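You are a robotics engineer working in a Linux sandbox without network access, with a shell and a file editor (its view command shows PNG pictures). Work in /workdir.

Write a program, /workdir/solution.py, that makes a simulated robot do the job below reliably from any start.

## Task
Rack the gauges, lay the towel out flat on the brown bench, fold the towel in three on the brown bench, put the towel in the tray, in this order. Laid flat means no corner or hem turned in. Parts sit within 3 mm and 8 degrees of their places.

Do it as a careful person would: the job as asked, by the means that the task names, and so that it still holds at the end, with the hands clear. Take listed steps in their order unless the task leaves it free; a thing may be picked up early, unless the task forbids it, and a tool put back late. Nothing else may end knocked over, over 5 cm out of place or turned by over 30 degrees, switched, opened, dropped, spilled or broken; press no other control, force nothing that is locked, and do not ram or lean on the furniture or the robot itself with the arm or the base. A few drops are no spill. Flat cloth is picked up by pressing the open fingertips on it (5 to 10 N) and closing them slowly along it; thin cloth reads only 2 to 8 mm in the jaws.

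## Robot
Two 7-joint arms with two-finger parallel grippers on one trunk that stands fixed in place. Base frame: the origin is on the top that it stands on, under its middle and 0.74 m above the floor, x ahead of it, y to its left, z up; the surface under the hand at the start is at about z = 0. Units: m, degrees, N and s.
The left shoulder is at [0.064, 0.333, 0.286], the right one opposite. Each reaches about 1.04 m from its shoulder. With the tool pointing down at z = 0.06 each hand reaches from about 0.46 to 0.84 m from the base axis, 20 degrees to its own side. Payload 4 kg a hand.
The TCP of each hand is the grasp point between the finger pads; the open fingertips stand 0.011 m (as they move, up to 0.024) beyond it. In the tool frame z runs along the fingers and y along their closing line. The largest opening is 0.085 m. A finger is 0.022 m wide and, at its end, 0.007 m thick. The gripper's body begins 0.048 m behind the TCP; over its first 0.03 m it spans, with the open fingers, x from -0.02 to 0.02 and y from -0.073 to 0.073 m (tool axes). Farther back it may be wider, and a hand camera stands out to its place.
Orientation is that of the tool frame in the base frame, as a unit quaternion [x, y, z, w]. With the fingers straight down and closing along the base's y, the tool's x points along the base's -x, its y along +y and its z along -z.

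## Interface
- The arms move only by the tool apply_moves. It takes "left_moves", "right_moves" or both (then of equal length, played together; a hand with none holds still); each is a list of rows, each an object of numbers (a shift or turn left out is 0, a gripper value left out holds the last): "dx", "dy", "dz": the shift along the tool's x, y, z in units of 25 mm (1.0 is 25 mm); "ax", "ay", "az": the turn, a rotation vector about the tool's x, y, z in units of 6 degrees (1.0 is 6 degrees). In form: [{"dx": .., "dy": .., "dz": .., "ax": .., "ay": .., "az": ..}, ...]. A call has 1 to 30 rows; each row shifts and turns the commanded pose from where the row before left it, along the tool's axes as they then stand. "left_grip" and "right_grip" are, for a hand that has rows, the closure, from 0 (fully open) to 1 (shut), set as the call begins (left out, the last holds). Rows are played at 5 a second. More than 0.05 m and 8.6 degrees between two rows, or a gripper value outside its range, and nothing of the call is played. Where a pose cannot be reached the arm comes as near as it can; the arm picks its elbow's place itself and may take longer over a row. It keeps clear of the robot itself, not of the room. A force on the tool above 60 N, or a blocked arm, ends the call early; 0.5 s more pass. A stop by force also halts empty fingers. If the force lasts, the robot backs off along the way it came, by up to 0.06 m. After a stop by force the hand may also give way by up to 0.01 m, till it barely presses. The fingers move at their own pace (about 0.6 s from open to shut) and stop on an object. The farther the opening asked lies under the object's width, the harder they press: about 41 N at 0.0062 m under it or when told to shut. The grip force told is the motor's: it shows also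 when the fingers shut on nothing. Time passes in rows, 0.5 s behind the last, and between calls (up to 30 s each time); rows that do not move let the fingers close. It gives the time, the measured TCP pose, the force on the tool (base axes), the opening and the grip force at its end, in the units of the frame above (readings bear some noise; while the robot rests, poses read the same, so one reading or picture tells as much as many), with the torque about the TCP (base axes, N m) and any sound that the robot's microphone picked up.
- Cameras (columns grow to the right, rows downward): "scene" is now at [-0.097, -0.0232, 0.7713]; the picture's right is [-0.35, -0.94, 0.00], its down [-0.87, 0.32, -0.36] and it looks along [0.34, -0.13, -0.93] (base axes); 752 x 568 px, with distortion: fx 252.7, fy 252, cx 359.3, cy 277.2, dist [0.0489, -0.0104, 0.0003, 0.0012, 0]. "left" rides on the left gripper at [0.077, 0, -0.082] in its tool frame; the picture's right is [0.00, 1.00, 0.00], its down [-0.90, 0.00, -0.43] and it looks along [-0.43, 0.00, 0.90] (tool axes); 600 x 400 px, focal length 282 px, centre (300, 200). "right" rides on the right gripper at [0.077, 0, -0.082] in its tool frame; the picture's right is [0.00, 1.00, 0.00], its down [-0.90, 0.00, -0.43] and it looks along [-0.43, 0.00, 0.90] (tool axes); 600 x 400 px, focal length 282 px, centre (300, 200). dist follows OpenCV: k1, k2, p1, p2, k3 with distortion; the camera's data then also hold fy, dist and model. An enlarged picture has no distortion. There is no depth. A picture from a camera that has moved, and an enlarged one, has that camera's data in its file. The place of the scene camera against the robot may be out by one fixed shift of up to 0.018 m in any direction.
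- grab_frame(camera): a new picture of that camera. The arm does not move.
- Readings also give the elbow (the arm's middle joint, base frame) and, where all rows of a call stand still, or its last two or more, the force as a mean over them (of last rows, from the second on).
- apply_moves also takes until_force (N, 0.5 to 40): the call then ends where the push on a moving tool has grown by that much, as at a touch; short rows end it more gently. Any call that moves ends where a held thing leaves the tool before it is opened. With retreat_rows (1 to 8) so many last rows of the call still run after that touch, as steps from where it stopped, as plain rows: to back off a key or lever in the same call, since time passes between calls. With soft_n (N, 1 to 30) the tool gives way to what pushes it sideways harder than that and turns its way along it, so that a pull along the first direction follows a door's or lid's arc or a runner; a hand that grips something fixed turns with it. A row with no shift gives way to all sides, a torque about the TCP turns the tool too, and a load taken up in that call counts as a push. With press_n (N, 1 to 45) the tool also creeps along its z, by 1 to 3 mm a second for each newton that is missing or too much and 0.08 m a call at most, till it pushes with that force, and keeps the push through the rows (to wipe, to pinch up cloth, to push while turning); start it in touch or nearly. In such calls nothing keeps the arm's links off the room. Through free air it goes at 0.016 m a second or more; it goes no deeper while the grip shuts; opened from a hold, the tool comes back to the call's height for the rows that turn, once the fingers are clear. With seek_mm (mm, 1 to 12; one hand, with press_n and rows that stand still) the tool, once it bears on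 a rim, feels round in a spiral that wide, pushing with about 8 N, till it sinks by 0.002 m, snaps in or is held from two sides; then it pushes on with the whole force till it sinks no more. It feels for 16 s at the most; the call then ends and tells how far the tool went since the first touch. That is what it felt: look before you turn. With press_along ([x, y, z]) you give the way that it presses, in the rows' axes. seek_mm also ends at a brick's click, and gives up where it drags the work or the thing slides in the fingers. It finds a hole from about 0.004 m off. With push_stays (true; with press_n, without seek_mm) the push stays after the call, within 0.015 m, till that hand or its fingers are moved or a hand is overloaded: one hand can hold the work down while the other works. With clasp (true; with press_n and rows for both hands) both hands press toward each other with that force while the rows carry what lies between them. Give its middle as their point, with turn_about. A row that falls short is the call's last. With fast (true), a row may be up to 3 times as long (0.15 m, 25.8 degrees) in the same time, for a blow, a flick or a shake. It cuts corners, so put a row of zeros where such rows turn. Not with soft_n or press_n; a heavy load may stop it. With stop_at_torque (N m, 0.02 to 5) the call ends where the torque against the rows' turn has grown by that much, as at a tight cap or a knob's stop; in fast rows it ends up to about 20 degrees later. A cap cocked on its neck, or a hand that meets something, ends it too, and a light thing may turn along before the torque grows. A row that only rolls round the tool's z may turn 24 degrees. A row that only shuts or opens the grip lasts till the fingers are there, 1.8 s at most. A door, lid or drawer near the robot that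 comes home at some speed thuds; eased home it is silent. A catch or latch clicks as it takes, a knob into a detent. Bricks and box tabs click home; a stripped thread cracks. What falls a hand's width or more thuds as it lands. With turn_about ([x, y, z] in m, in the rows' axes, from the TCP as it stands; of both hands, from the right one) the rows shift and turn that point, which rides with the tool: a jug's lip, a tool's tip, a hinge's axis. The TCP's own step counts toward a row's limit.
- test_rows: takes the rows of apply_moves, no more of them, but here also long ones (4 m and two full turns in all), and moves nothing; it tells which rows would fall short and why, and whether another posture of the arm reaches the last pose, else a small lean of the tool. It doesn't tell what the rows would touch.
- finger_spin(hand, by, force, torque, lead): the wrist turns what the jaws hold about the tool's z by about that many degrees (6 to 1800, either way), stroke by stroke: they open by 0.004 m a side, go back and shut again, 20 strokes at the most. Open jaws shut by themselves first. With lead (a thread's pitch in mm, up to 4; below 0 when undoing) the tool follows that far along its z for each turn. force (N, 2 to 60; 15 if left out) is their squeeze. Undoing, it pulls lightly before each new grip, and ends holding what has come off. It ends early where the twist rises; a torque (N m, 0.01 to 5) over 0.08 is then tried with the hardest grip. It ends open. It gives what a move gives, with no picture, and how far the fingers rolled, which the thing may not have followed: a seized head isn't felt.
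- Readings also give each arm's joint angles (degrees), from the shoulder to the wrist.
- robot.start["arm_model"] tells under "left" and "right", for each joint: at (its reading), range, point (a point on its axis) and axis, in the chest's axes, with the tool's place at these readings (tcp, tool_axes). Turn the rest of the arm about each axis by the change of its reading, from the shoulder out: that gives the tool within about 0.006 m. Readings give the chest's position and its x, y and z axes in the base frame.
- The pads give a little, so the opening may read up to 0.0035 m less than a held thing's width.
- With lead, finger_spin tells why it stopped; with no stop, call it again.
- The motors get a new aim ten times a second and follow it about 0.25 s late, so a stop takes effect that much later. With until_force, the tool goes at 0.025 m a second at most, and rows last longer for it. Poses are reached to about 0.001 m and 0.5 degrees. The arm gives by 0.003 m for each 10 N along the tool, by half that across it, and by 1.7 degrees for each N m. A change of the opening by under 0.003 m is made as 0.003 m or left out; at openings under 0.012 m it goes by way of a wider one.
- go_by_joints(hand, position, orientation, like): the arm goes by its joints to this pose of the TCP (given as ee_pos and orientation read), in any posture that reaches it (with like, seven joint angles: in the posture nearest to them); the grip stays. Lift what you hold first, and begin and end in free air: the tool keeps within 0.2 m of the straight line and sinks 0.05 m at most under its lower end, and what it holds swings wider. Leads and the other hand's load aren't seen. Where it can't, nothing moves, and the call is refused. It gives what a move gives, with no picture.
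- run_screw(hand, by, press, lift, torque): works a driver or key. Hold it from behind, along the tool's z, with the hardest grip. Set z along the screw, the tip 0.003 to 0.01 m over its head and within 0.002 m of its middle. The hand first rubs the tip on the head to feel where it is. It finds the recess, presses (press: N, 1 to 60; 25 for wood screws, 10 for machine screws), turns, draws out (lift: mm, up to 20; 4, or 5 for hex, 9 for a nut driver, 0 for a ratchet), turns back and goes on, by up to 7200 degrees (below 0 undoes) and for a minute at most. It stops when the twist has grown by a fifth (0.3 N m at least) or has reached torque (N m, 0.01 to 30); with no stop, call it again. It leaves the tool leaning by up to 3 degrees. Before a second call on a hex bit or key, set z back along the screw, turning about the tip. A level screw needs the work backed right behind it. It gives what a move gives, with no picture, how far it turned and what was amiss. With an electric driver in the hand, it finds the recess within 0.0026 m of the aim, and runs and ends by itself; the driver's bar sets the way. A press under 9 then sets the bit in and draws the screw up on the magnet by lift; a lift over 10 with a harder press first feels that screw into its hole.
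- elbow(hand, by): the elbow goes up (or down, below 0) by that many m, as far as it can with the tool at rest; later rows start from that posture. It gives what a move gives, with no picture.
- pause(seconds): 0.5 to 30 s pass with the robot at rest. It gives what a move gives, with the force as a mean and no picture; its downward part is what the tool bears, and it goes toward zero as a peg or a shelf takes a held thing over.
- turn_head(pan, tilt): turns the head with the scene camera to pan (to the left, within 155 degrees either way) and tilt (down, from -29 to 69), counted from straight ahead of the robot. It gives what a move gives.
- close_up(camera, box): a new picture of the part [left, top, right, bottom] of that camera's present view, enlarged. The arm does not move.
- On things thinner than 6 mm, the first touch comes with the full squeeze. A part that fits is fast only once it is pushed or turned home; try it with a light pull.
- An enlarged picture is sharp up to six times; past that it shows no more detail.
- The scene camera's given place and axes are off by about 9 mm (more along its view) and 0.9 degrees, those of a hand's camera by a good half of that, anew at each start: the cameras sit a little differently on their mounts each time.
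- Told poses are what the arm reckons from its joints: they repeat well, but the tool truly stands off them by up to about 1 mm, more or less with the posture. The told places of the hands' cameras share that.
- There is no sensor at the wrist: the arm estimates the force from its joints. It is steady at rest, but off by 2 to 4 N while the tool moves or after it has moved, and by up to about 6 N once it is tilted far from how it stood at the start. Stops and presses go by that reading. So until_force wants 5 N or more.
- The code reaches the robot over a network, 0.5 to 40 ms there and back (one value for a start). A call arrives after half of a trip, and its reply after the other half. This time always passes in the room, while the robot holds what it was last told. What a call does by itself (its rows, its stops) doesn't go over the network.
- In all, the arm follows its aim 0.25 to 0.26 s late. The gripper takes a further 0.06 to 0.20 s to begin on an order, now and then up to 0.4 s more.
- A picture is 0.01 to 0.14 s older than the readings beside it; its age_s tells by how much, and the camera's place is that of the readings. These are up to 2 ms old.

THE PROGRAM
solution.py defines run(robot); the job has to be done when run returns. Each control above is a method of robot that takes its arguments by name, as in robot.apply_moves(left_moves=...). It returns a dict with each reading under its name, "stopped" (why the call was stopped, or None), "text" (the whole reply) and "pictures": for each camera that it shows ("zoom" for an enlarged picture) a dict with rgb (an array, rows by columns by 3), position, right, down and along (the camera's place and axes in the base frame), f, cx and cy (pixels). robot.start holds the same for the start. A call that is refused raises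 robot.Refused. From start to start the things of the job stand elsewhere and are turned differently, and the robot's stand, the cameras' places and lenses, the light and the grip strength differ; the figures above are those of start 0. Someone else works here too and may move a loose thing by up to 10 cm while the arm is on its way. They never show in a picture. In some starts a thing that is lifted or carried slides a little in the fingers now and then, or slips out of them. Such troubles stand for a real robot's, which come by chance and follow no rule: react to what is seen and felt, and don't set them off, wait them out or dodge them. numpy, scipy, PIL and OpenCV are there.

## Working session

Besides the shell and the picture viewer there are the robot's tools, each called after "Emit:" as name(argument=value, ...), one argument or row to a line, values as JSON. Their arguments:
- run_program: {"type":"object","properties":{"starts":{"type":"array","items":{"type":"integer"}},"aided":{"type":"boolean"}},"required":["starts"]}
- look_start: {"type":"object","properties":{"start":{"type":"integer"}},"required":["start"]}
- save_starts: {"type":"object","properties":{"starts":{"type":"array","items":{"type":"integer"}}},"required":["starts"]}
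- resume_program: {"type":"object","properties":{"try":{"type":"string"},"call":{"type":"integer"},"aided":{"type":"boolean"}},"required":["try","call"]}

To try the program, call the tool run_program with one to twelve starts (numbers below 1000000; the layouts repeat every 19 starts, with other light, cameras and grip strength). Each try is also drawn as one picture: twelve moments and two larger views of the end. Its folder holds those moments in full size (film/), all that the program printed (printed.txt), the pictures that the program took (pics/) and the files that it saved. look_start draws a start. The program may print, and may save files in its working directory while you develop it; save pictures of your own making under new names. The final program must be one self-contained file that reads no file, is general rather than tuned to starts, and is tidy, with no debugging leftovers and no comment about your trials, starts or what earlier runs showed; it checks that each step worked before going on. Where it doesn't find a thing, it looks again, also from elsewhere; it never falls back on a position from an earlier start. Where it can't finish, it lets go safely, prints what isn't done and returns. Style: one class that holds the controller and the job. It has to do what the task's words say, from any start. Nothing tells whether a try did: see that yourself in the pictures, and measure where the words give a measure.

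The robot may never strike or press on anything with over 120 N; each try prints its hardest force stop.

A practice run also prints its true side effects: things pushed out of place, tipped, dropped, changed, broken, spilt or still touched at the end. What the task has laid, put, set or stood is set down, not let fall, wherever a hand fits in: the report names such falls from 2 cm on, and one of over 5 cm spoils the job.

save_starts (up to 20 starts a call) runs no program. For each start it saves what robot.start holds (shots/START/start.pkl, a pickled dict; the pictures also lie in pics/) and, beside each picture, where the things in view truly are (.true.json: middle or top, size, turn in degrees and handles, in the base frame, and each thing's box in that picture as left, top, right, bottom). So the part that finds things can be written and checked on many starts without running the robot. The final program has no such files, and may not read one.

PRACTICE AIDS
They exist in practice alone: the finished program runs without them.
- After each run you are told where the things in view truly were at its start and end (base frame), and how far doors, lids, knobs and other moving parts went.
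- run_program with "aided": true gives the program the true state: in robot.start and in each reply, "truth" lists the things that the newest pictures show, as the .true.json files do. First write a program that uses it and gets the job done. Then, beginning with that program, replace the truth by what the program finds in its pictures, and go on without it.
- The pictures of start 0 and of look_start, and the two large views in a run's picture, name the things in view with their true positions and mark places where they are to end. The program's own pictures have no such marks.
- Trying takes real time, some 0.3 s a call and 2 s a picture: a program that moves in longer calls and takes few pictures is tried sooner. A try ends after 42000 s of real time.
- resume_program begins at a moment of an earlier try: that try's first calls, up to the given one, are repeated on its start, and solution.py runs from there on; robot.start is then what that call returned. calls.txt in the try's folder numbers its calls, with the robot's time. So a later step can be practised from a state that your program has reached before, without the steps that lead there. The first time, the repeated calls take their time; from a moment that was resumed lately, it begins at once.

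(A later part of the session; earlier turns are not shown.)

```bash
cd /workdir; cat src/00_head.py src/60_towel_sight.py src/70_towel_plan.py
```

```text
"""Rack the plug gauges, lay the towel flat, fold it in three and put it in the tray.

Lengths are in metres and angles in radians, in the base frame unless a name says otherwise.
A pose is a pair (position, rotation matrix) of a hand's TCP.
"""
from itertools import chain, combinations, permutations, product
from types import SimpleNamespace as Record

import cv2
import numpy as np
from scipy import ndimage
from scipy.spatial.transform import Rotation, Slerp

HANDS = ("left", "right")
OTHER = {"left": "right", "right": "left"}
DEG = np.pi / 180
UP = np.array([0.0, 0.0, 1.0])
HEADINGS = np.arange(0, 360, 7.5) * DEG

# The robot.
OPENING = 0.085
TIP = 0.024                 # the shut fingertips stand this far beyond the TCP
CAMERA_PLACE = np.array([0.077, 0.0, -0.0817])
CAMERA_AXES = np.array([[0.0, 1.0, 0.0], [-0.9028, 0.0, -0.4301], [-0.4301, 0.0, 0.9028]])
MOUNT_SPREAD = np.array([0.004, 0.004, 0.007, 0.006, 0.006, 0.006])
TRAVEL_HEIGHT, FLOOR = 0.14, -0.74
# The edges of an open finger pad that its camera sees: two ends (tool axes, y from the pad's face), and a weight.
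PAD_EDGES = (((-0.0111, 0, -0.023), (-0.0115, 0, 0.004), 14), ((-0.0077, 0, 0.0102), (0.0053, 0, 0.0104), 10),
             ((0.0103, 0.001, 0.0084), (0.0103, 0.006, 0.0084), 8), ((0.0107, 0.002, -0.0271), (0.0107, 0.006, -0.0271), 6),
             ((0.0107, 0.0014, -0.0246), (0.0103, 0.0014, 0.0064), 12),
             ((0.0107, 0.0066, -0.0246), (0.0103, 0.0066, 0.0064), 12))

# The things.
GAUGES = {"red": 0.016, "green": 0.020, "blue": 0.024, "white": 0.028, "orange": 0.032, "black": 0.039}
GAUGE_HEIGHT, PLUG_HEIGHT, HANDLE_RADIUS = 0.06, 0.0195, 0.007
RACK_SIZE, RACK_HEIGHT = np.array([0.294, 0.075]), 0.02
HOLES = {"red": -0.1183, "green": -0.0753, "blue": -0.0313, "white": 0.0137, "orange": 0.0607, "black": 0.1117}
HOLE_LINE, HOLE_RIM, HOLE_FLOOR = 0.0025, 0.0008, 0.006
TRAY_SIZE, TRAY_HEIGHT, RIM_GRIP = np.array([0.35, 0.22]), 0.035, 0.03
TOWEL_SIZE = np.array([0.44, 0.28])
SPANS = (TOWEL_SIZE[1], TOWEL_SIZE[0], np.hypot(*TOWEL_SIZE))
STRIPES = np.array([0.077, 0.097])      # how far from the two short hems the first white stripes begin

# Handling cloth.
PINCH, INSET = 0.044, 0.020     # the opening before a pinch, and how far inside the hems it is made
WIDE_PINCH, BITE = 0.062, 0.025  # the same for the three layers of the folded towel
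FOLDS = (2 / 3, 1.045)          # how far each end is carried, as a share of the length that the towel then has
RUN_UPS = {0.08: 0, 0.035: 2}   # how far a hanging towel's end may be dragged as it is laid, and the cost of that
LEANS = np.array([(tilt, side) for tilt in (0, -15, 15, -30, 30, -45, 45) for side in (0, -17, 17, -34, 34)]) * DEG

# Ranges of hue (degrees), saturation and brightness (the bench's is 1) of the things' colours.
COLOURS = {"red": (-20, 12, 0.40, 2, 0.3, 9), "green": (85, 170, 0.20, 2, 0.3, 9), "blue": (195, 245, 0.25, 2, 0.2, 9),
           "white": (-99, 399, -1, 0.22, 1.1, 9), "orange": (14, 34, 0.55, 2, 0.7, 9), "black": (-99, 399, -1, 0.2, -1, 1.0),
           "steel": (-99, 399, -1, 0.18, 0.6, 9), "brown": (10, 31, 0.14, 0.62, 0.1, 1.7), "wood": (32, 48, 0.24, 0.57, 1.1, 9),
           "yellow": (38, 62, 0.50, 2, 0.1, 9), "pale": (36, 70, 0.17, 2, 0.1, 9)}

# The grid of the top views of the bench: its first cell, its shape and its cell size.
MAP = Record(origin=np.array([-0.55, -1.05]), shape=(800, 1050), cell=0.002)


class Job:
    """The controller of the two arms and the job that it does with them."""

    def __init__(self, robot):
        self.robot = robot
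        self.state = dict(robot.start)
        self.random = np.random.default_rng(0)
        self.shoulder, self.aim, self.mount, self.focal = {}, {}, {}, {}
        for hand in HANDS:
            model = robot.start["arm_model"][hand]
            points = np.array(model["point"]) + self.state["chest position"]
            self.shoulder[hand] = np.r_[points[0, :2], points[1, 2]]
            self.upper_arm = np.linalg.norm(points[3] - points[1])
            self.forearm = np.linalg.norm(points[5] - points[3])
            self.hand_length = np.linalg.norm(np.subtract(model["tcp"], model["point"][5]))
            self.aim[hand] = self.pose(hand)
        self.bench = self.room = self.rack = self.tray = None
        self.heap = np.zeros((0, 2))
        self.gauges = {}
        self.tries = dict.fromkeys(GAUGES, 0)
        self.held = None
        self.misses, self.refusals, self.askew = [], [], set()
        self.homes, self.layings, self.tray_home = [], {}, None
        self.last_holds = np.full((1, 2), np.inf)
        self.rest_swing = dict.fromkeys(HANDS, 0.0)
        self.free_air = [pose[0][:2] for hand in HANDS for pose in (self.aim[hand], self.rest_pose(hand))]


    # ------------------------------------------------------------------ seeing the towel

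    def towel_shape(self, views, centre, reach=0.45, z=0.003):
        """The towel's outline (anticlockwise, a point each millimetre) as the views show it on a level, or None."""
        for view in views:
            yellow, value = self.colour(view, "yellow"), view.hsv[..., 2]
            nearby = cv2.GaussianBlur(yellow * value, (0, 0), 12) / (cv2.GaussianBlur(yellow, (0, 0), 12) + 1e-4)
            view.colours["stripe"] = self.colour(view, "steel") * (value > 0.88 * nearby)
        grid = self.grid_around(centre, reach, 0.001)
        places = self.cells(np.ones(grid.shape), grid).reshape(*grid.shape, 2)
        off_rack = self.outside(self.rack, places) > 0.015
        yellow = self.mosaic(views, "yellow", z, grid)
        between = self.morph(yellow > 0.5, cv2.MORPH_CLOSE, 16)
        white = self.mosaic(views, "stripe", z, grid) * (between | (self.outside(self.bench, places) < -0.004) & off_rack)
        cloth = np.maximum(yellow, self.mosaic(views, "pale", z, grid) * off_rack) + white
        near = cv2.distanceTransform(np.uint8(~self.morph(yellow > 0.6, cv2.MORPH_OPEN, 3)), cv2.DIST_L2, 3) < 22
        parts = self.patches(self.morph(self.morph((cloth > 0.55) & near, cv2.MORPH_CLOSE, 2), cv2.MORPH_OPEN, 1), 1000)
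        if not parts:
            return None
        rim = max(cv2.findContours(np.uint8(parts[0].T), cv2.RETR_EXTERNAL, cv2.CHAIN_APPROX_NONE)[0], key=len)[::-1, 0]
        smooth = ndimage.gaussian_filter1d(rim.astype(float), 1.2, axis=0, mode="wrap")
        lengths = np.cumsum(np.linalg.norm(smooth - np.roll(smooth, 1, 0), axis=1))
        line = np.array([np.interp(np.arange(lengths[-1]), lengths, column, period=lengths[-1]) for column in smooth.T]).T
        outline = grid.origin + line * grid.cell
        inward = self.unit(self.bearing(np.roll(line, -3, 0) - np.roll(line, 3, 0)) + np.pi / 2)
        seen = np.max([self.sample(view, view.free, self.at(outline - 0.005 * inward, z)) for view in views], 0)
        return Record(outline=outline, inward=inward, seen=seen > 0, box=self.box_around(outline), grid=grid, white=white, z=z,
                      area=cv2.contourArea(np.float32(outline)), cells=places[::10, ::10][parts[0][::10, ::10]])

    @staticmethod
    def on_stripe(shape, points):
        return ndimage.map_coordinates(shape.white, np.moveaxis((points - shape.grid.origin) / shape.grid.cell, -1, 0), order=1) > 0.45

    def find_corners(self, shape):
        """The towel's own corners in its outline, the surest first, each with the directions of its two hems.

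        They are sharp right angles, and a white stripe meets the long hem at a known distance from them."""
        line, white = shape.outline, self.on_stripe(shape, shape.outline + 0.005 * shape.inward)
        ends = [(np.roll(line, -side * 7, 0), np.roll(line, -side * 32, 0)) for side in (1, -1)]
        hems = np.array([self.bearing(far - near) for near, far in ends])
        angle = (hems[1] - hems[0]) % (2 * np.pi)
        offsets = np.array([((near - line) * self.unit(hem + np.pi / 2)).sum(1) for (near, _), hem in zip(ends, hems)])
        scores = np.exp(-((angle - np.pi / 2) / (28 * DEG)) ** 2 - (offsets ** 2).sum(0) / 0.004 ** 2)
        corners = []
        for index in np.flatnonzero((scores == ndimage.maximum_filter1d(scores, 61, mode="wrap")) & (scores > 0.15)):
            sides = (index + np.outer((1, -1), np.arange(120))) % len(line)
            stripes = 0.001 * np.c_[white[sides], [True, True]].argmax(1)
            marked = np.abs(stripes[:, None] - STRIPES).min(1) < 0.009
            trust = 0.1 if stripes.min() < STRIPES[0] - 0.025 else 1.0 if marked.any() else 0.45
            if shape.seen[sides[:, :25]].all():
                tip = line[index] + np.linalg.solve(self.unit(hems[:, index] + np.pi / 2), offsets[:, index])
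                corners.append(Record(tip=tip, hems=hems[:, index], score=scores[index] * trust,
                                      long=marked.argmax() if marked.sum() == 1 else None))
        return sorted(corners, key=lambda corner: -corner.score)

    def straight_edges(self, shape):
        """The long straight stretches of an outline, each as its points."""
        line = shape.outline
        bends = np.sort([np.linalg.norm(line - bend, axis=1).argmin() for bend in cv2.approxPolyDP(np.float32(line), 0.002, True)])
        spans = []
        for first, last in permutations(bends, 2):
            points = line[np.arange(first, first + (last - first) % len(line) + 1) % len(line)]
            chord = points[-1] - points[0]
            offsets = (points - points[0]) @ self.unit(self.bearing(chord) + np.pi / 2)
            length = np.linalg.norm(chord)
            if length > 0.2 and np.abs(offsets).max() < 0.005 + 0.02 * length and np.abs(offsets[[20, -21]]).max() < 0.007:
                spans.append((first, points))
        return [points for first, points in spans
                if not any(other is not points and (first - start) % len(line) + len(points) <= len(other) for start, other in spans)]

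    def judge_edge(self, shape, points):
        """How doubtful it is that a straight edge is a whole hem, and that hem's length.

        The stripes meet a long hem squarely and run alongside a short one."""
        length, angle = np.linalg.norm(points[-1] - points[0]), self.bearing(points[-1] - points[0])
        slants, depths = np.arange(-45, 46, 3) * DEG, np.array([0.007, 0.03, 0.055])
        across = self.unit(angle + np.pi / 2 + slants) / np.cos(slants)[:, None]
        crossing = self.on_stripe(shape, points[:, None, None] + depths[:, None, None] * across).all(1).sum(0)
        slant = np.average(slants, weights=crossing ** 4) if crossing.max() > 6 else np.pi
        depths = STRIPES[0] + np.arange(0, 0.04, 0.004)
        alongside = self.on_stripe(shape, points[40:-40, None] + depths[:, None] * self.unit(angle + np.pi / 2)).mean(0).max()
        missing = np.abs(1 - length / TOWEL_SIZE)
        return min((min(3.0, (slant / (9 * DEG)) ** 2) + 8 * missing[0], TOWEL_SIZE[0]),
                   (0.3 + 5 * (1 - alongside) + 12 * missing[1] + 5 * (crossing.max() > 6), TOWEL_SIZE[1]))

    def extent(self, shape, angle):
        """The box whose sides fit an outline best, with its length near this angle, and how far its corners are from that."""
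        angle = shape.box.angle + np.round((angle - shape.box.angle) / (np.pi / 2)) * np.pi / 2
        sides = np.round((self.bearing(shape.inward) - angle) / (np.pi / 2)) % 4
        local = (shape.outline - shape.box.centre) @ self.turn(2, angle)[:2, :2]
        lines = []
        for side in range(4):
            points = local[sides == side]
            slope, offset = np.polyfit(points[:, 1 - side % 2], points[:, side % 2], 1)
            lines.append([1, -slope, offset] if side % 2 == 0 else [-slope, 1, offset])
        pairs = np.array([[lines[a], lines[b]] for a, b in ((2, 1), (2, 3), (0, 3), (0, 1))])
        corners = shape.box.centre + np.linalg.solve(pairs[..., :2], pairs[..., 2:])[..., 0] @ self.turn(2, angle)[:2, :2].T
        length, width = corners[[0, 1]] - corners[[3, 2]], corners[[1, 2]] - corners[[0, 3]]
        return Record(centre=corners.mean(0), angle=self.bearing(length.sum(0)), tips=corners,
                      size=np.linalg.norm([length.mean(0), width.mean(0)], axis=1),
                      skew=np.linalg.norm(length[0] - length[1]),
                      gap=np.linalg.norm(shape.outline - corners[:, None], axis=-1).min(1).max())

    def view_from_above(self, target, rank=0):
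        """A picture of a place by the hand that is best placed for it (rank 0) or by the other."""
        hand = sorted(HANDS, key=lambda hand: abs(np.linalg.norm(target - self.shoulder[hand][:2]) - 0.4))[rank]
        self.rise(HANDS)
        self.rest([OTHER[hand]]) or self.rest(HANDS)
        self.travel({hand: self.viewpoint(hand, target, 0.5)}, OPENING)
        return self.picture(hand)

    def find_towel(self, z=0.003):
        """The towel's outline, looking again from elsewhere while it is out of sight or partly hidden."""
        views, shape = [], None
        for attempt in range(5):
            if attempt > 1 and not shape or not len(self.heap):
                self.survey()
                self.require(len(self.heap), "the towel isn't in sight")
            target = self.heap.mean(0)
            if shape:
                target = (target + shape.outline[~shape.seen].mean(0)) / 2
            views = views * bool(shape) + [self.view_from_above(target, attempt // 2 % 2 if shape else attempt % 2)]
            if shape := self.towel_shape(views, self.heap.mean(0), z=z):
                self.heap = shape.cells
                if (~shape.seen).sum() < 10:
                    break
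        self.require(shape, "the towel isn't in sight")
        self.note("towel", shape.box.centre, round(shape.box.angle / DEG), shape.box.size, round(shape.area / TOWEL_SIZE.prod(), 3), len(views))
        return shape

    def is_flat(self, shape, skew):
        """Whether the outline has the towel's full size and all four of its corners, and is no more askew than this."""
        if shape.area < 0.95 * TOWEL_SIZE.prod():
            return False
        box = self.extent(shape, shape.box.angle)
        self.note("flat?", box.size, box.skew, box.gap, self.free_space(shape.outline).min())
        return (box.gap < 0.012 and box.skew < skew and (box.size > TOWEL_SIZE - 0.013).all()
                and self.free_space(shape.outline).min() > -0.005)

    # ------------------------------------------------------------------ planning moves with the towel

    def plan_hand(self, hand, grip, other):
        """The cheapest attitudes of a hand along a grip's way: the cost, the turn chosen and the poses.

        A grip has the fingertips' points, a direction in the cloth at each of them, and the costs of the
        turns by which the closing line may differ from that direction."""
        turns = np.array(list(grip.turns))
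        tilt, side = LEANS.T
        rotations = self.attitude(grip.angles[:, None, None] + turns[:, None] + np.pi / 2, tilt) @ self.turn(0, side)
        positions = grip.points[:, None, None] - TIP * rotations[..., 2]
        positions[..., 2] += 0.02 * np.abs(np.sin(side)) + 0.011 * np.abs(np.sin(tilt))
        if grip.held:
            positions[0], rotations[0] = self.aim[hand]
        other = tuple(np.reshape(part, (-1, 1, 1) + shape) for part, shape in zip(other, ((3,), (3, 3))))
        obstacles = self.obstacles()
        cost = self.strain(hand, positions, rotations, 0.02, obstacles, other)
        if grip.points[0, 2] < 0.1:
            cost[0] = (self.strain(hand, positions[0], rotations[0], 0.036, obstacles, (other[0][0], other[1][0]))
                       + 0.5 * self.strain(hand, self.hover(positions[0]), rotations[0], 0.036, obstacles,
                                           (self.hover(other[0][0]), other[1][0])) + 50 * (side != 0) + 4 * tilt ** 4)
        cost += 0.4 * (tilt ** 2 + side ** 2)
        cost[0] += np.array(list(grip.turns.values()))[:, None]
        cost[0] *= not grip.held
        cost[-1] += (side / (14 * DEG)) ** 6 + 4 * tilt ** 4
        joints, total, choices = self.posture(hand, positions, rotations), cost[0], []
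        for key in range(1, len(cost)):
            change = np.abs(joints[key][:, :, None] - joints[key - 1][:, None]).max(-1)
            options = total[:, None] + 0.25 * change ** 2 + 50 * (change > 1.9)
            choices.append(options.argmin(-1))
            total = options.min(-1) + cost[key]
        turn, lean = np.unravel_index(total.argmin(), total.shape)
        leans = [lean]
        for choice in choices[::-1]:
            leans.insert(0, choice[turn, leans[0]])
        chosen = np.arange(len(cost)), turn, leans
        return Record(cost=total.min(), turn=turns[turn], poses=(positions[chosen], rotations[chosen]), grip=grip)

    def plan_grips(self, grips, orders=None, limit=50):
        """The cost and the hands' plans for one grip or two, for the best way of sharing them out."""
        best = np.inf, None
        for hands in orders or permutations(HANDS, len(grips)):
            shares = dict(zip(hands, grips))
            if any(np.linalg.norm(grip.points - self.shoulder[hand], axis=1).max() > 0.98 for hand, grip in shares.items()):
                continue
            poses = {hand: self.rest_pose(hand) for hand in HANDS}
            for hand, grip in shares.items():
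                outward = self.bearing(self.shoulder[hand] - grip.points)
                poses[hand] = grip.points + TIP * UP, self.attitude(outward + np.pi, 15 * DEG)
            plans = {}
            for hand in (hands + hands[:-1]):
                plans[hand] = self.plan_hand(hand, shares[hand], poses[OTHER[hand]])
                poses[hand] = plans[hand].poses
            cost = sum(plan.cost for plan in plans.values())
            if cost < min(best[0], limit) and self.passable(plans):
                best = cost, plans
        return best

    def passable(self, plans):
        """Whether the arms keep within their limits and clear of the robot between the keys of their plans too."""
        poses = {hand: self.rest_pose(hand) for hand in HANDS}
        for hand, plan in plans.items():
            keys = np.arange(len(plan.poses[0]))
            steps = np.linspace(0, keys[-1], 4 * keys[-1] + 1)[1:]
            poses[hand] = (np.array([np.interp(steps, keys, column) for column in plan.poses[0].T]).T,
                           Slerp(keys, Rotation.from_matrix(plan.poses[1]))(steps).as_matrix())
        return all(self.clearance(hand, *poses[hand], 0.02, poses[OTHER[hand]]).min() > 0.008
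                   and self.slack(hand, *poses[hand]).min() > -DEG for hand in plans)

    def box_fits(self, centres, angles, size, taper=0.0, for_tray=False):
        """How much room is left round rectangles of this size on the bench, which may narrow toward the back."""
        strokes = self.rectangle(size, 0.0, count=10)
        strokes[..., 1] *= 1 - taper * (0.5 - strokes[..., 0] / size[0])
        outline = self.laid(strokes, np.c_[centres, angles]).reshape(len(centres), strokes.size // 3, 3)
        return np.minimum(self.free_space(outline, for_tray).min(1), self.free_space(centres, for_tray) - 0.3 * size.min())

    def places_for(self, size, taper=0.0):
        """Rectangles of this size that fit on the bench, the handiest first; their angles run over a full turn."""
        centres = self.bench_places(6)
        centres = centres[(self.free_space(centres) > size.min() / 2) & (centres[:, 0] > 0.2) & (np.abs(centres[:, 1]) < 0.35)]
        angles = np.tile(self.bench.angle + HEADINGS[::2], len(centres))
        centres = np.repeat(centres, len(HEADINGS[::2]), 0)
        room = self.box_fits(centres, angles, size, taper)
        corners = self.laid(self.rectangle(size, 0.0, count=1), np.c_[centres, angles])[:, :2, :, :2]
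        reach = np.array([np.linalg.norm(corners - self.shoulder[hand][:2], axis=-1) for hand in HANDS])
        cost = (40 * (np.maximum(0, np.abs(reach - 0.48) - 0.15) ** 2).sum((0, 2, 3))
                + 15 * np.maximum(0, 0.2 - corners[..., 0]).sum((1, 2)) + 60 * np.maximum(0, 0.03 - room))
        return [Record(centre=centres[index], angle=angles[index], size=size, cost=cost[index], room=room[index])
                for index in np.argsort(cost) if room[index] > 0.006]

    @staticmethod
    def end_turns(side):
        """The costs of the turns that the closing line may have from square across an edge, at its end on this side."""
        slants = {0: 0.0, 22: 1.0, -22: 2.0, 35: 2.0} if side else {0: 0.0}
        return {slant * side * DEG + flip: cost for slant, cost in slants.items() for flip in (0, np.pi)}

    def fold_grips(self, box, reach):
        """The grips that take the hem at the back end of a box forward, so that it comes to lie reach farther on."""
        along, across = self.unit(box.angle), self.unit(box.angle + np.pi / 2)
        way = reach - PINCH - 2 * INSET
        arc = np.array([[0, 0], [0.15, 0.4], [0.6, 0.45], [1, 0.1]]) * way
        grips = []
        for side in (-1, 1):
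            start = box.centre + (INSET - box.size[0] / 2) * along + side * (box.size[1] / 2 - INSET) * across
            grips.append(Record(points=self.at(start + arc[:, :1] * along, arc[:, 1] + 0.002), angles=np.full(4, box.angle),
                                turns=self.end_turns(side), held=False))
        return grips

    def plan_folds(self, box):
        """The cost of folding the towel in three where it lies as this box."""
        ends = [Record(**{**vars(box), "angle": box.angle + turn}) for turn in (0, np.pi)]
        first = self.plan_grips(self.fold_grips(ends[0], 2 * box.size[0] / 3))[0]
        return first + (self.plan_grips(self.fold_grips(ends[1], 2 * box.size[0] / 3))[0] if first < np.inf else 0)

    def find_homes(self, count=24):
        """Places where the towel can lie flat and be folded, the best first."""
        homes = [box for box in self.places_for(TOWEL_SIZE) if 0 <= self.wrap(box.angle - self.bench.angle + 0.1) < np.pi]
        homes = [Record(**{**vars(box), "cost": self.plan_folds(box) + 100 * max(0, 0.025 - box.room)})
                 for box in self.spaced(homes, count)]
        return sorted([box for box in homes if box.cost < 30], key=lambda box: box.cost)

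    def laying_way(self, box, side, apart=None):
        """The fingertips' points for laying the towel as a box, by its front corner on this side (0 for one hand)."""
        apart = apart or box.size[1] - 2 * INSET - 0.012
        hang = box.size[0] - INSET - PINCH / 2
        start = hang + box.run_up
        back, height = np.array([[start, min(hang + 0.07, 0.47)], [start, hang + 0.02], [hang - 0.02, hang - 0.03],
                                 [hang / 2, 0.45 * hang], [0.04, 0.02], [0, 0.005]]).T
        front = box.size[0] / 2 - INSET - PINCH / 2
        return self.at(box.centre + np.outer(front - back, self.unit(box.angle))
                       + side * apart / 2 * self.unit(box.angle + np.pi / 2), height)

    def laying_options(self, span):
        """The best boxes in which to lay the towel when it is held by corners this far apart, or by one (span 0).

        Each comes with its cost and with the hands that take its sides."""
        span = min([0.0, *SPANS], key=lambda known: abs(known - span))
        if span not in self.layings:
            size = np.array([TOWEL_SIZE.prod() / span, span] if span else [0.47, 0.24])
            turns = {TOWEL_SIZE[1]: (0, np.pi), TOWEL_SIZE[0]: (np.pi / 2, -np.pi / 2)}.get(span, ())
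            boxes = [Record(centre=home.centre, angle=home.angle + turn, size=size, cost=home.cost)
                     for home in self.homes[:10] for turn in turns]
            boxes += [Record(**{**vars(box), "cost": 10 * bool(turns) + box.cost})
                      for box in self.spaced(self.places_for(size, 0.6 * (span > TOWEL_SIZE[0])), 12 if turns else 24)]
            boxes = [Record(**{**vars(box), "run_up": run_up, "cost": box.cost + extra})
                     for box in boxes for run_up, extra in RUN_UPS.items()]
            options = []
            for box in boxes:
                alike = [option.cost for option in options if abs(self.wrap(option.box.angle - box.angle)) < 0.7]
                if box.cost > min([30] + alike):
                    continue
                grips = [Record(points=self.laying_way(box, side)[[0, 2, 3, 5]], angles=np.full(4, box.angle), held=False,
                                turns={0.0: 0, np.pi: 0, np.pi / 2: 2, -np.pi / 2: 2}) for side in ((-1, 1) if span else (0,))]
                cost, plans = self.plan_grips(grips)
                start = np.linspace(grips[0].points[0], grips[-1].points[0], 9)
                crowded = np.mean([self.outside(thing, start) < 0.01 for thing in (self.rack, self.tray)])
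                if plans:
                    options.append(Record(box=box, cost=cost + box.cost + 4 * crowded, hands=tuple(plans)))
            self.layings[span] = sorted(options, key=lambda option: option.cost)
        return self.layings[span]

    def spaced(self, boxes, count):
        """The first boxes that differ clearly from one another."""
        kept = []
        for box in boxes:
            if len(kept) < count and all(np.linalg.norm(box.centre - other.centre) > 0.03
                                         or abs(self.wrap(box.angle - other.angle)) > 0.1 for other in kept):
                kept.append(box)
        return kept

    def carrying_grips(self, holds, box, taut):
        """The grips that take one or two holds on the towel up, round to where it is laid as a box, and down.

        A hold has a point and the cloth's direction there: toward the other hold, or else into the cloth.
        Holds with the cloth taut between them keep their distance."""
        first = np.array([hold.point for hold in holds])
        span = np.linalg.norm(first[-1] - first[0])
        if len(holds) == 2:
            sides, heading = (-1, 1), self.bearing(first[1] - first[0])
            swing = self.wrap(box.angle + np.pi / 2 - heading)
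        else:
            sides, heading, swing = (0,), holds[0].angle, self.wrap(box.angle + np.pi - holds[0].angle)
        ways = [self.laying_way(box, side, span if taut else None) for side in sides]
        last, slack_span = np.array([way[0] for way in ways]), span if taut else max(span, 0.215)
        share = np.array([0, 0, 0.2, 0.6, 1])
        middle = first.mean(0) + share[:, None] * (last.mean(0) - first.mean(0))
        middle[1:, 2] = np.maximum(first[:, 2].max(), last[0, 2] * np.array([0.3, 0.9, 1, 1]))
        grips = []
        for hold, side, way in zip(holds, sides, ways):
            points = middle + side / 2 * self.at(np.interp(share, [0, 0.2], [span, slack_span])[:, None]
                                                 * self.unit(heading + share * swing), 0.0)
            points[0] = hold.point
            twist = self.wrap(heading + np.pi * (side > 0) - hold.angle)
            angles = hold.angle + np.minimum(1, 2 * share) * twist + share * swing
            grips.append(Record(points=np.r_[points, way], angles=np.r_[angles, np.full(len(way), angles[-1])],
                                turns=hold.turns, held=hold.held, side=hold.side))
        return grips

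    def plan_laying(self, holds, span, hands=None, taut=True, flip_cost=3):
        """The hands' plans for laying the towel down from these holds, which certain hands may have already.

        A hem that is laid with its other face up tends to stay turned in, and this costs extra."""
        candidates = []
        for option, order in product(self.laying_options(span), permutations(range(len(holds)))):
            if not (hands and len(hands) == 2 and option.hands != tuple(hands[index] for index in order)):
                grips = self.carrying_grips([holds[index] for index in order], option.box, taut)
                extra = option.box.cost + flip_cost * sum(grip.side == side for grip, side in zip(grips, (-1, 1)))
                swing = abs(grips[0].angles[-1] - grips[0].angles[0]) * bool(span)
                candidates.append((option.cost - option.box.cost + extra + swing, extra, option, grips))
        best, limit = None, 50
        for estimate, extra, option, grips in sorted(candidates, key=lambda candidate: candidate[0])[:10]:
            if estimate < limit - 2:
                cost, plans = self.plan_grips(grips, [hands if hands and len(hands) == 1 else option.hands])
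                if cost + extra < limit:
                    best, limit = Record(plans=plans, box=option.box, cost=cost + extra), cost + extra
        self.note("laying", round(span, 3), best and (list(best.plans), best.box.centre, round(self.wrap(best.box.angle) / DEG), best.box.run_up, [plan.grip.side for plan in best.plans.values()]), round(limit, 1))
        return best
```

```bash
cd /workdir; cat src/80_towel.py src/99_tail.py
```

```text
    # ------------------------------------------------------------------ moving the tray

    def find_tray(self):
        """Look where the tray is now."""
        if self.tray:
            views = [self.view_from_above(self.tray.centre)]
            self.tray = self.find_level(views, "blue", TRAY_SIZE, TRAY_HEIGHT, self.tray_outline())
            self.note("tray at", self.tray)
        if not self.tray:
            self.survey()
        self.require(self.tray, "the tray isn't in sight")

    def tray_room(self, centres):
        """How much room the tray would have at these places, also from the towel where that lies outside it."""
        cloth = self.heap[self.outside(self.tray, self.heap) > 0.01][::2]
        return np.minimum(self.box_fits(centres, np.full(len(centres), self.tray.angle), TRAY_SIZE, for_tray=True),
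                          self.outside(self.tray, cloth + self.tray.centre - centres[:, None]).min(1, initial=1) - 0.01)

    def plan_sliding(self, goal):
        """The cheapest way to slide the tray to a goal, straight or round one corner, and the hand's pose on its rim."""
        start, share = self.tray.centre, np.linspace(0, 1, 7)[:, None, None]
        detours = np.array(list(product(np.linspace(-0.12, 0.12, 13), repeat=2)))
        vias = (start + goal) / 2 + detours
        ways = np.r_[start + share * (vias - start), vias + share * (goal - vias)]
        room = self.tray_room(ways.reshape(-1, 2)).reshape(ways.shape[:2])
        lack = np.maximum(0, min(0.012, room[0, 0], room[-1, 0]) - 0.002 - room.min(0))
        way = ways[[0, 3, 6, 10, 13], (np.linalg.norm(detours, axis=1) + 100 * lack).argmin()]
        offsets, legs = self.at(way - start, 0.0), np.diff(way, axis=0) / np.linalg.norm(goal - start)
        outline = self.rectangle(TRAY_SIZE - 0.003, TRAY_HEIGHT + 0.007, 0.05, 6)
        rim = self.laid(outline, np.array([[*start, self.tray.angle]]))[0]
        points = rim.mean(1)[:, None, None]
        tilts = np.array([0, -15, 15, -30, 30]) * DEG
        rotations = self.attitude(self.bearing(rim[:, 1] - rim[:, 0])[:, None, None] + np.array([[0], [np.pi]]), tilts)
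        positions = points + 0.012 * (-UP - rotations[..., 2])
        arms = points[..., :2] - start
        base = 2000 * lack.min() + tilts ** 2 + (10 * np.abs(arms @ (legs[:, ::-1] * [1, -1]).T) - 2 * arms @ legs.T).sum(-1)
        plans = []
        for hand in HANDS:
            cost = base + 0.6 * sum(self.grip_cost(hand, self.tray, positions + offset, rotations, RIM_GRIP) for offset in offsets)
            best = np.unravel_index(cost.argmin(), cost.shape)
            plans.append(Record(cost=cost[best], hand=hand, position=positions[best], rotation=rotations[best], offsets=offsets))
        return min(plans, key=lambda plan: plan.cost)

    def drag_tray(self, plan):
        """Take the tray by its rim, if a look shows it still in its place, and slide it as planned."""
        hand, position, rotation, place = plan.hand, plan.position, plan.rotation, [*self.tray.centre, self.tray.angle]
        if not self.reach({hand: (self.hover(position), rotation)}, RIM_GRIP):
            return
        fit, score = self.fit_outline([self.picture(hand)], lambda trials: self.laid(self.tray_outline(), trials),
                                      place, [0.004, 0.004, 0.015], 0.003)
        self.note("tray", fit - place, round(score, 2), round(self.tray.score, 2))
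        if np.linalg.norm(fit[:2] - place[:2]) > 0.01:
            return
        self.follow({hand: [(position + 0.035 * UP, rotation)]})
        if self.follow({hand: [(position, rotation)]}, until_force=8):
            self.hold([hand], opening=0.0)
            self.note("rim", self.width(hand), self.force(hand))
            if 0.001 < self.width(hand) < 0.008:
                if self.tray_home is None:
                    self.tray_home = self.tray.centre
                self.follow({hand: [(position + offset + 0.001 * UP, rotation) for offset in plan.offsets]}, step=0.02)
                moved = (self.aim[hand][0] - position)[:2]
                self.heap = self.heap + moved * (self.outside(self.tray, self.heap) < 0)[:, None]
                self.tray.centre = self.tray.centre + moved
            self.note("slid", self.width(hand), self.force(hand))
            self.hold([hand], opening=RIM_GRIP)

    def slide_tray(self, goal):
        """Slide the tray until its centre is at goal. Tells whether it is."""
        for _ in range(5):
            if np.linalg.norm(goal - self.tray.centre) < 0.012:
                break
            plan = self.plan_sliding(goal)
            self.note("slide", plan.hand, plan.offsets[[2, 4], :2], round(plan.cost, 1), plan.position)
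            if plan.cost < 30:
                self.drag_tray(plan)
            self.find_tray()
        return np.linalg.norm(goal - self.tray.centre) < 0.03

    def move_tray(self, cost_of, spacing):
        """Slide the tray to where a cost, reckoned with the tray there, is least. Tells whether there is such a place."""
        tray, options = self.tray, []
        centres = tray.centre + spacing * np.array(list(product(range(-11, 12), repeat=2)))
        centres = centres[np.linalg.norm(centres - tray.centre, axis=1) < 0.33]
        for centre in [tray.centre, *centres[self.tray_room(centres) > 0.012]]:
            self.tray, way = Record(**{**vars(tray), "centre": centre}), np.linalg.norm(centre - tray.centre)
            jut = max(0, self.outside(self.bench, self.corners(self.tray)).max())
            options.append((cost_of() + (way > 0) * (2 + 4 * way + 30 * jut), centre))
        self.tray = tray
        self.note("tray options", len(options), [(round(cost, 1), centre) for cost, centre in sorted(options, key=lambda option: option[0])[:3]])
        for cost, centre in sorted(options, key=lambda option: option[0])[:12]:
            if cost < 40 and (centre is tray.centre or self.plan_sliding(centre).cost < 15):
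                return self.slide_tray(centre)
        return False

    def make_room(self):
        """Find where the towel can be laid and folded; if the tray leaves no room for that, slide it aside."""
        self.homes, self.layings = self.find_homes(), {}
        if not self.homes or self.homes[0].cost > 3.8:
            self.find_tray()
            self.move_tray(lambda: min([box.cost for box in self.places_for(TOWEL_SIZE + [0.06, 0.0])], default=np.inf), 0.04)
            self.homes = self.find_homes()
        self.require(self.homes, "there is no room to lay the towel flat")

    # ------------------------------------------------------------------ handling the towel

    def holds_cloth(self, hand):
        return 0.0012 < self.width(hand) < 0.035

    def fingertips(self, hand):
        return self.aim[hand][0] + TIP * self.aim[hand][1][:, 2]

    def raise_elbows(self, hands):
        """Bring up an elbow that has sunk sideways."""
        for hand in hands:
            if np.linalg.norm(self.placed(hand, self.posture(hand, *self.pose(hand)))[2] - self.state[hand + "_elbow"]) > 0.08:
                self.call("elbow", hand=hand, by=0.15)
                self.note("raised", hand, self.state[hand + "_joint angles"])

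    def follow_plans(self, plans, first, last=None, **options):
        """Move the hands through some keys of their plans. Tells whether they got to the end."""
        self.raise_elbows(plans)
        return self.follow({hand: list(zip(*plan.poses))[first:last] for hand, plan in plans.items()}, **options)

    def let_go(self, hands):
        """Open the fingers and lift them clear."""
        self.hold(hands, 2, opening=PINCH + 0.008)
        self.shift(hands, 0.04 * UP, step=0.02)
        self.rise(hands)

    def sight_pinch(self, hand, plan, shape):
        """Correct a plan by a look at the towel's outline under the hand. Tells whether it still lies as it did."""
        view, point = self.picture(hand), plan.grip.points[0]
        now = self.towel_shape([view], point, 0.17, shape.z)
        distances = np.linalg.norm(shape.outline - point[:2], axis=1)
        old = shape.outline[(distances < distances.min() + 0.04) & shape.seen]
        old = old[self.sample(view, self.morph(view.free, cv2.MORPH_ERODE, 12).astype(np.uint8), self.at(old, shape.z)) > 0]
        if not now or len(old) < 20:
            return bool(now)
        offset = np.zeros(2)
        for _ in range(25):
            gaps = now.outline - (old + offset)[:, None]
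            gaps = gaps[np.arange(len(old)), np.linalg.norm(gaps, axis=-1).argmin(1)]
            offset += gaps.mean(0)
        misfit = np.linalg.norm(gaps, axis=1).mean()
        self.note("sight", hand, offset, round(misfit, 4), len(old))
        if misfit < 0.002:
            plan.poses[0][:, :2] += np.outer(np.linspace(1, 0, len(plan.poses[0])), offset)
        return misfit < 0.006 and np.linalg.norm(offset) < 0.03

    def pinch(self, plans, shape, opening=PINCH):
        """Pinch the towel where the hands' plans begin. Tells whether all hands hold it."""
        hands = list(plans)
        if not self.reach({hand: (self.hover(plan.poses[0][0]), plan.poses[1][0]) for hand, plan in plans.items()}, opening):
            return False
        if not all(self.sight_pinch(hand, plan, shape) for hand, plan in plans.items()):
            return False
        self.follow({hand: [(plan.poses[0][0] + 0.03 * UP, plan.poses[1][0])] for hand, plan in plans.items()}, step=0.04)
        for hand, plan in plans.items():
            self.follow({hand: [(plan.poses[0][0] - 0.012 * UP, plan.poses[1][0])]}, until_force=5)
        self.note("touch", [(self.pose(hand)[0] - plan.poses[0][0], self.force(hand)) for hand, plan in plans.items()])
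        self.hold(hands, 4, opening=0.0, press_n=7)
        self.shift(hands, 0.012 * UP, step=0.012, opening=0.0)
        self.note("pinched", [(self.width(hand), self.state[hand + "_grasp_force"]) for hand in hands])
        if all(map(self.holds_cloth, hands)):
            return True
        self.shift(hands, -0.009 * UP)
        self.let_go(hands)
        return False

    def stretch(self, hands):
        """Draw two hands apart until the towel is taut between them. Gives the distance of their fingertips."""
        self.raise_elbows(hands)
        first, second = map(self.fingertips, hands)
        span = np.linalg.norm(second - first)
        ways = dict(zip(hands, np.outer((-1, 1), (second - first) / span)))
        self.follow({hand: [(self.aim[hand][0] + way * (0.5 - span) / 2, self.aim[hand][1])] for hand, way in ways.items()},
                    step=0.0048, until_force=8)
        self.note("taut", [self.force(hand) for hand in hands], self.state["stopped"])
        self.follow({hand: [(self.aim[hand][0] - 0.004 * way, self.aim[hand][1])] for hand, way in ways.items()})
        return np.linalg.norm(self.fingertips(hands[1]) - self.fingertips(hands[0]))

    def present_holds(self, plans):
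        points = [self.fingertips(hand) for hand in plans]
        for (hand, plan), point, other in zip(plans.items(), points, points[::-1]):
            closing = self.bearing(self.aim[hand][1][:, 1])
            angle = self.bearing(other - point) if len(plans) == 2 else closing
            yield Record(point=point, angle=angle, turns={closing - angle: 0}, held=True, side=plan.grip.side * (len(plans) - 1))

    def put_down(self, hands):
        """Lower what these hands hold to the nearest free part of the bench, if it is still in the air, and let go."""
        holding = [hand for hand in hands if self.holds_cloth(hand)]
        tips = np.array([self.fingertips(hand) for hand in holding or hands])
        if holding and (height := tips[:, 2].min()) > 0.05:
            places = self.bench_places(10)
            ways = places - tips.mean(0)[:2]
            way = ways[(np.linalg.norm(ways, axis=1) - 3 * np.minimum(self.free_space(places), 0.15)).argmin()]
            self.shift(holding, self.at(way, 0.0))
            self.shift(holding, min(0, 0.1 - height) * UP)
            self.shift(holding, (0.02 - min(height, 0.1)) * UP, until_force=8)
        self.last_holds = np.array([self.fingertips(hand)[:2] for hand in hands])
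        self.let_go(hands)

    def lay_down(self, laying, first):
        """Lay the held towel down as planned, drawing it out behind the hands, and let go.

        If one of two hands loses it, or they can't go on together, one hand lays it down alone."""
        plans, hands = laying.plans, list(laying.plans)
        if len(hands) == 2:
            span = np.linalg.norm(self.fingertips(hands[1]) - self.fingertips(hands[0]))
            apart = np.diff([plan.poses[0] + TIP * plan.poses[1][..., 2] for plan in plans.values()], axis=0)[0] * [1, 1, 0]
            for plan, side in zip(plans.values(), (1, -1)):
                plan.poses[0][:] += side * apart * (1 - span / np.linalg.norm(apart, axis=1, keepdims=True)) / 2
        self.heap = self.corners(laying.box)
        for keys in ((first, 6), (6, None)):
            done = self.follow_plans(plans, *keys, step=0.035)
            holding = [hand for hand in hands if self.holds_cloth(hand)]
            self.note("laid", [(self.width(hand), self.force(hand)) for hand in hands], [self.aim[hand][0] for hand in hands])
            if not done or holding != hands:
                break
        if len(hands) == 2 and holding and self.fingertips(holding[0])[2] > 0.1:
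            hand = max(holding, key=lambda hand: self.slack(hand, *self.aim[hand]))
            self.note("alone", hand)
            self.hold([OTHER[hand]], 2, opening=PINCH)
            self.rest([OTHER[hand]], OPENING)
            hands = [hand]
            if alone := self.plan_laying(list(self.present_holds({hand: plans[hand]})), 0.0, hands):
                return self.lay_down(alone, 2)
        self.put_down(hands)

    def hem_hold(self, tip, angle, side):
        """A hold by the end of a hem, which runs from there at this angle with the cloth to one side (1 is left)."""
        slant = side * 22 * DEG
        turns = {np.pi / 2: 0, np.pi / 2 + slant: 0.5, np.pi / 2 - slant: 1.5, 0.0: 2.5}
        point = tip + INSET * (self.unit(angle) + self.unit(angle + side * np.pi / 2))
        return Record(point=self.at(point, 0.002), angle=angle, held=False, side=side,
                      turns={turn + flip: cost for turn, cost in turns.items() for flip in (0, np.pi)})

    def corner_hold(self, corner, hem):
        return self.hem_hold(corner.tip, corner.hems[hem], 1 - 2 * hem)

    def spreading_choices(self, shape):
        """Ways to lift the towel for spreading it, the most promising first: by an edge, two corners, one or any point."""
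        choices, corners = [], self.find_corners(shape)
        for points in self.straight_edges(shape):
            doubt, span = self.judge_edge(shape, points)
            usable = points[self.free_space(points + INSET * self.unit(self.bearing(points[-1] - points[0]) + np.pi / 2)) > 0.016]
            if len(usable) < 180:
                continue
            doubt, points, holds = doubt + 0.015 * (len(points) - len(usable)), usable, []
            for line, side in ((points, 1), (points[::-1], -1)):
                angle = self.bearing(line[70] - line[15])
                tip = line[15] + self.unit(angle) * ((line[0] - line[15]) @ self.unit(angle))
                tip = next((corner.tip for corner in corners if np.linalg.norm(corner.tip - tip) < 0.012), tip)
                holds.append(self.hem_hold(tip, angle, side))
            choices.append(Record(doubt=doubt, span=span, holds=holds, taut=True))
        for pair in combinations(corners, 2):
            distance, heading = np.linalg.norm(pair[1].tip - pair[0].tip), self.bearing(pair[1].tip - pair[0].tip)
            errors = np.abs(self.wrap(np.array([pair[0].hems, pair[1].hems + np.pi]) - heading))
            span = min([known for known in SPANS if known > distance - 0.015], default=SPANS[-1])
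            doubt = 2.4 + 0.4 * (errors.min(1) ** 2).sum() - 0.6 * np.log(pair[0].score * pair[1].score)
            choices.append(Record(doubt=doubt + 9 * (distance < 0.15) + (span == SPANS[-1]), span=span, taut=False,
                                  holds=list(map(self.corner_hold, pair, errors.argmin(1)))))
        for corner in corners:
            hold = self.corner_hold(corner, 0)
            hold.angle, hold.side = hold.angle + np.pi / 4, 0
            hold.turns = dict.fromkeys((np.arange(4) + 0.5) * np.pi / 2, 0)
            choices.append(Record(doubt=4.3 - np.log(corner.score), span=0.0, holds=[hold], taut=True))
        inner = shape.cells[np.linalg.norm(shape.cells[:, None] - shape.outline[::5], axis=-1).min(1) > 0.015]
        for point in self.random.permutation(inner)[:8]:
            hold = Record(point=self.at(point, 0.002), angle=self.bearing(shape.box.centre - point), held=False, side=0,
                          turns=dict.fromkeys(np.arange(8) * np.pi / 4, 0))
            choices.append(Record(doubt=9 - 10 * np.linalg.norm(point - shape.box.centre), span=0.0, holds=[hold], taut=True))
        for choice in choices:
            points = np.array([hold.point for hold in choice.holds])
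            again = np.linalg.norm(points[:, None, :2] - self.last_holds, axis=-1).min(1).max() < 0.05
            choice.doubt += 2 * again + 0.5 * self.random.random() + 20 * (self.outside(self.bench, points).max() > -0.014)
        return sorted([choice for choice in choices if choice.doubt < 20], key=lambda choice: choice.doubt)

    def spread_towel(self, shape):
        """Lift the towel by the best holds that the hands can take, and lay it down drawn out."""
        best, limit = None, np.inf
        for choice in self.spreading_choices(shape):
            if choice.doubt < limit - 0.5:
                self.note("choice", round(choice.doubt, 1), choice.span, choice.taut, [hold.point[:2] for hold in choice.holds])
                laying = self.plan_laying(choice.holds, choice.span, taut=choice.taut, flip_cost=10 if choice.doubt < 2 else 3)
                if laying and choice.doubt + 0.2 * laying.cost < limit:
                    best, limit = (choice, laying), choice.doubt + 0.2 * laying.cost
        self.require(best, "no hand can take the towel where it lies")
        choice, laying = best
        self.note("chosen", round(choice.doubt, 1), choice.span, choice.taut, [(hand, round(plan.turn / DEG)) for hand, plan in laying.plans.items()])
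        self.last_holds = np.r_[self.last_holds[-6:], [hold.point[:2] for hold in choice.holds]]
        if not self.pinch(laying.plans, shape):
            return
        hands = list(laying.plans)
        if choice.taut:
            return self.lay_down(laying, 1)
        self.follow_plans(laying.plans, 1, 5, step=0.04)
        span = self.stretch(hands) + 2 * INSET
        self.note("span", span)
        if stretched := self.plan_laying(list(self.present_holds(laying.plans)), span, hands):
            return self.lay_down(stretched, 2)
        self.lay_down(laying, 5)

    def lay_flat(self):
        """Spread the towel until it lies flat where it can be folded. Gives its outline."""
        for attempt in range(24):
            shape = self.find_towel()
            if self.is_flat(shape, min(0.022 + 0.002 * attempt, 0.04)) and self.plan_folds(self.extent(shape, shape.box.angle)) < 30:
                return shape
            self.spread_towel(shape)
        self.require(False, "the towel doesn't come to lie flat")

    def fold_end(self, shape, angle, reach):
        """Fold the towel's back end, as seen along this angle, forward by a share of its length. Gives its new outline."""
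        for _ in range(3):
            box = self.extent(shape, angle)
            cost, plans = self.plan_grips(self.fold_grips(box, reach * box.size[0]))
            self.note("fold", box.size, round(cost, 1), plans and [(hand, round(plan.turn / DEG)) for hand, plan in plans.items()])
            pinched = plans and self.pinch(plans, shape)
            if pinched:
                self.follow_plans(plans, 1, step=0.025)
                self.note("carried", [self.width(hand) for hand in plans])
                self.let_go(list(plans))
            shape, area = self.find_towel(0.008), shape.area
            if pinched or not plans or abs(shape.area / area - 1) > 0.04:
                break
        return shape

    def is_folded(self, shape, angle, thirds):
        """Whether the outline is a tidy rectangle, so many thirds of the towel long at this angle."""
        box = self.extent(shape, angle)
        self.note("folded?", thirds, box.size, box.skew, box.gap, round(shape.area / box.size.prod(), 3))
        return (np.abs(box.size - TOWEL_SIZE * [thirds / 3, 1]) < [0.028, 0.03]).all() and box.skew < 0.04 and box.gap < 0.03

    def fold_towel(self, shape):
        """Fold the flat towel in three, one end over the other.

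        Gives the new outline and the direction in which the upper end points, or None for that if it went wrong."""
        angle = self.extent(shape, shape.box.angle).angle
        if self.unit(angle) @ (self.tray.centre - shape.box.centre) < 0:
            angle += np.pi
        shape = self.fold_end(shape, angle, FOLDS[0])
        if not self.is_folded(shape, angle, 2):
            return shape, None
        shape = self.fold_end(shape, angle + np.pi, FOLDS[1])
        return shape, angle + np.pi if self.is_folded(shape, angle, 1) else None

    def plan_stowing(self, shape, angle, hands):
        """The cost and the plans for laying the folded towel in the tray, by so many hands on the side at this angle."""
        box, best = self.extent(shape, angle), (np.inf, None)
        front, hang = box.size[0] / 2 - BITE, box.size[0] - BITE
        back, height = np.array([[hang + 0.008, hang + 0.075], [hang + 0.008, hang + 0.012], [hang - 0.035, hang - 0.015],
                                 [0.4 * hang, 0.5 * hang], [0, 0.012]]).T
        lift = self.at(box.centre + np.outer([front, front - 0.3 * hang], self.unit(box.angle)), [0.002, height[0]])
        for swing in self.wrap(self.tray.angle - box.angle + (hands - 1) * np.pi / 2 + np.array([0, np.pi])):
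            if hands == 1 or abs(swing) < 2:
                middles = np.r_[lift, self.at(self.tray.centre + np.outer(front - back, self.unit(box.angle + swing)), height)]
                angles = box.angle + swing * (np.arange(len(middles)) > 1)
                across = self.at((box.size[1] / 2 - BITE) * self.unit(angles + np.pi / 2), 0.0)
                grips = [Record(points=middles + side * across, angles=angles, turns=self.end_turns(-side), held=False)
                         for side in ((-1, 1) if hands == 2 else (0,))]
                best = min(best, self.plan_grips(grips), key=lambda option: option[0])
        return best

    def stow_towel(self, shape, angle):
        """Lay the folded towel, whose upper end points at this angle, in the tray. Tells whether it lies tidily in it.

        Both hands take it where all three layers end, once the tray is slid into their reach; else one takes a short side."""
        self.find_tray()
        self.move_tray(lambda: self.plan_stowing(shape, angle, 2)[0], 0.03)
        for _ in range(4):
            options = [self.plan_stowing(shape, angle, 2)]
            if options[0][0] > 25:
                options = [self.plan_stowing(shape, angle + turn, 1) for turn in (np.pi / 2, -np.pi / 2)]
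            cost, plans = min(options, key=lambda option: option[0])
            self.note("stow", round(cost, 1), plans and [(hand, round(plan.turn / DEG)) for hand, plan in plans.items()])
            if plans and self.pinch(plans, shape, WIDE_PINCH):
                self.follow_plans(plans, 1, 3, step=0.025)
                self.follow_plans(plans, 3, step=0.015)
                self.note("carried", [self.width(hand) for hand in plans])
                self.heap = self.corners(self.tray)
                self.put_down(list(plans))
                return self.is_stowed()
            shape = self.find_towel(0.008)
            if not self.is_folded(shape, angle, 1):
                break
        return False

    def is_stowed(self):
        """Whether the towel lies inside the tray, still folded."""
        self.find_tray()
        shape = self.find_towel(0.012)
        self.note("stowed?", self.outside(self.tray, shape.outline).max(), shape.box.size, round(shape.area / TOWEL_SIZE.prod(), 3))
        return (self.outside(self.tray, shape.outline).max() < 0.003 and shape.area > 0.28 * TOWEL_SIZE.prod()
                and (np.abs(shape.box.size - [TOWEL_SIZE[1], TOWEL_SIZE[0] / 3]) < 0.05).all())

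    # ------------------------------------------------------------------ the job

    def put_towel_away(self):
        """Lay the towel flat, fold it and put it in the tray, beginning anew if it comes undone."""
        for _ in range(4):
            self.make_room()
            shape = self.lay_flat()
            self.note("FLAT")
            shape, angle = self.fold_towel(shape)
            if angle is not None and self.stow_towel(shape, angle):
                return
        self.require(False, "the towel doesn't stay folded")

    def check_rack(self):
        """Look at the rack once more, and put back any gauge that has left it."""
        view = self.view_from_above(self.rack.centre)
        for name in self.racked():
            gauge = self.fit_gauge([view], name, Record(base=self.hole(name), axis=UP), 0.003)
            self.note("racked?", name, gauge.base - self.hole(name), round(gauge.score, 2))
            in_sight = self.sample(view, view.free, gauge.base + np.linspace(0.02, 0.06, 5)[:, None] * UP).all()
            if in_sight and (gauge.score < 0.15 or np.linalg.norm(gauge.base - self.hole(name)) > 0.014):
                del self.gauges[name]
        self.rack_gauges()

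    def return_tray(self):
        if self.tray_home is not None:
            self.require(self.slide_tray(self.tray_home), "the tray can't be slid back")

    def clear_hands(self):
        """Set down what a hand still holds, and take the hands away."""
        for hand in HANDS:
            if self.state[hand + "_grasp_force"] > 5:
                self.put_down([hand])
        self.rest(HANDS, OPENING)

    def attempt(self, step):
        """Do a step of the job. Tells whether it worked, and prints why if it didn't."""
        try:
            step()
            return True
        except Exception as trouble:
            print(f"Stopped: {trouble!r}")
            self.note("ERROR", __import__("traceback").format_exc())
            return False

    def run(self):
        steps = {"find the bench": self.get_ready, "rack the gauges": self.rack_gauges,
                 "lay the towel flat, fold it and put it in the tray": self.put_towel_away, "check the rack": self.check_rack}
        while steps and self.attempt(next(iter(steps.values()))):
            del steps[next(iter(steps))]
        if self.bench:
            self.attempt(self.clear_hands)
            if not self.attempt(self.return_tray):
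                steps["put the tray back"] = self.return_tray
            self.attempt(self.clear_hands)
        print("Not done: " + "; ".join(steps) if steps else "Done.")

def run(robot):
    Job(robot).run()
```

```bash
cd /workdir; python3 t_seq.py 330 4 014/95:41,45,49,53,57,61,65,69,73,77,81,85; cat t_seq.py
```

```text
# t_seq.py size cols run/start[:v,v..] ...   top views at each 'towel' note, with true corners
from t_corner import *
import re,ast
def notes(run):
    L=open(f'runs/{run.replace("/","_start")}/log.txt').read().split('\n'); out=[]
    for i,l in enumerate(L):
        m=re.match(r'\[\d+s w\d+ c(\d+) v(\d+)\] towel .* (\d+)$',l)
        if m:
            tr=re.search(r'TRUE (\S+) \S+ (\[\[.*)',L[i+1])
            out.append((int(m[2]),int(m[3]),tr and (tr[1],np.array(ast.literal_eval(tr[2])))))
    return out
def load(run,v,n):
    fs=[f'runs/{run.replace("/","_start")}/v{k:03d}.pkl' for k in range(v-n+1,v+1)]
    j,d=offline(fs[-1]); return j,[loadview(j,f) for f in fs]
if __name__=='__main__':
    size,cols=int(sys.argv[1]),int(sys.argv[2]); ims=[]
    for a in sys.argv[3:]:
        run,*sel=a.split(':'); N=notes(run)
        N=[x for x in N if str(x[0]) in sel[0].split(',')] if sel else N[1:]
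        for v,n,tr in N:
            j,vs=load(run,v,n); c=j.heap.mean(0); R=0.29
            im=draw(j,vs,c,size=size,reach=R,txt=f'{run[4:]} v{v}'); sh=j.towel_shape(vs,c); c=sh.box.centre if sh else c
            if tr:
                for k,p in enumerate(tr[1]):
                    q=tuple(np.int32(size-1-(p[:2]-c+R)[::-1]/(2*R/size))); cv2.circle(im,q,4,(0,255,0),1); cv2.putText(im,'ABCD'[k],(q[0]+4,q[1]-3),0,.5,(0,255,0),2)
            ims.append(im)
    grid(ims,cols)
```

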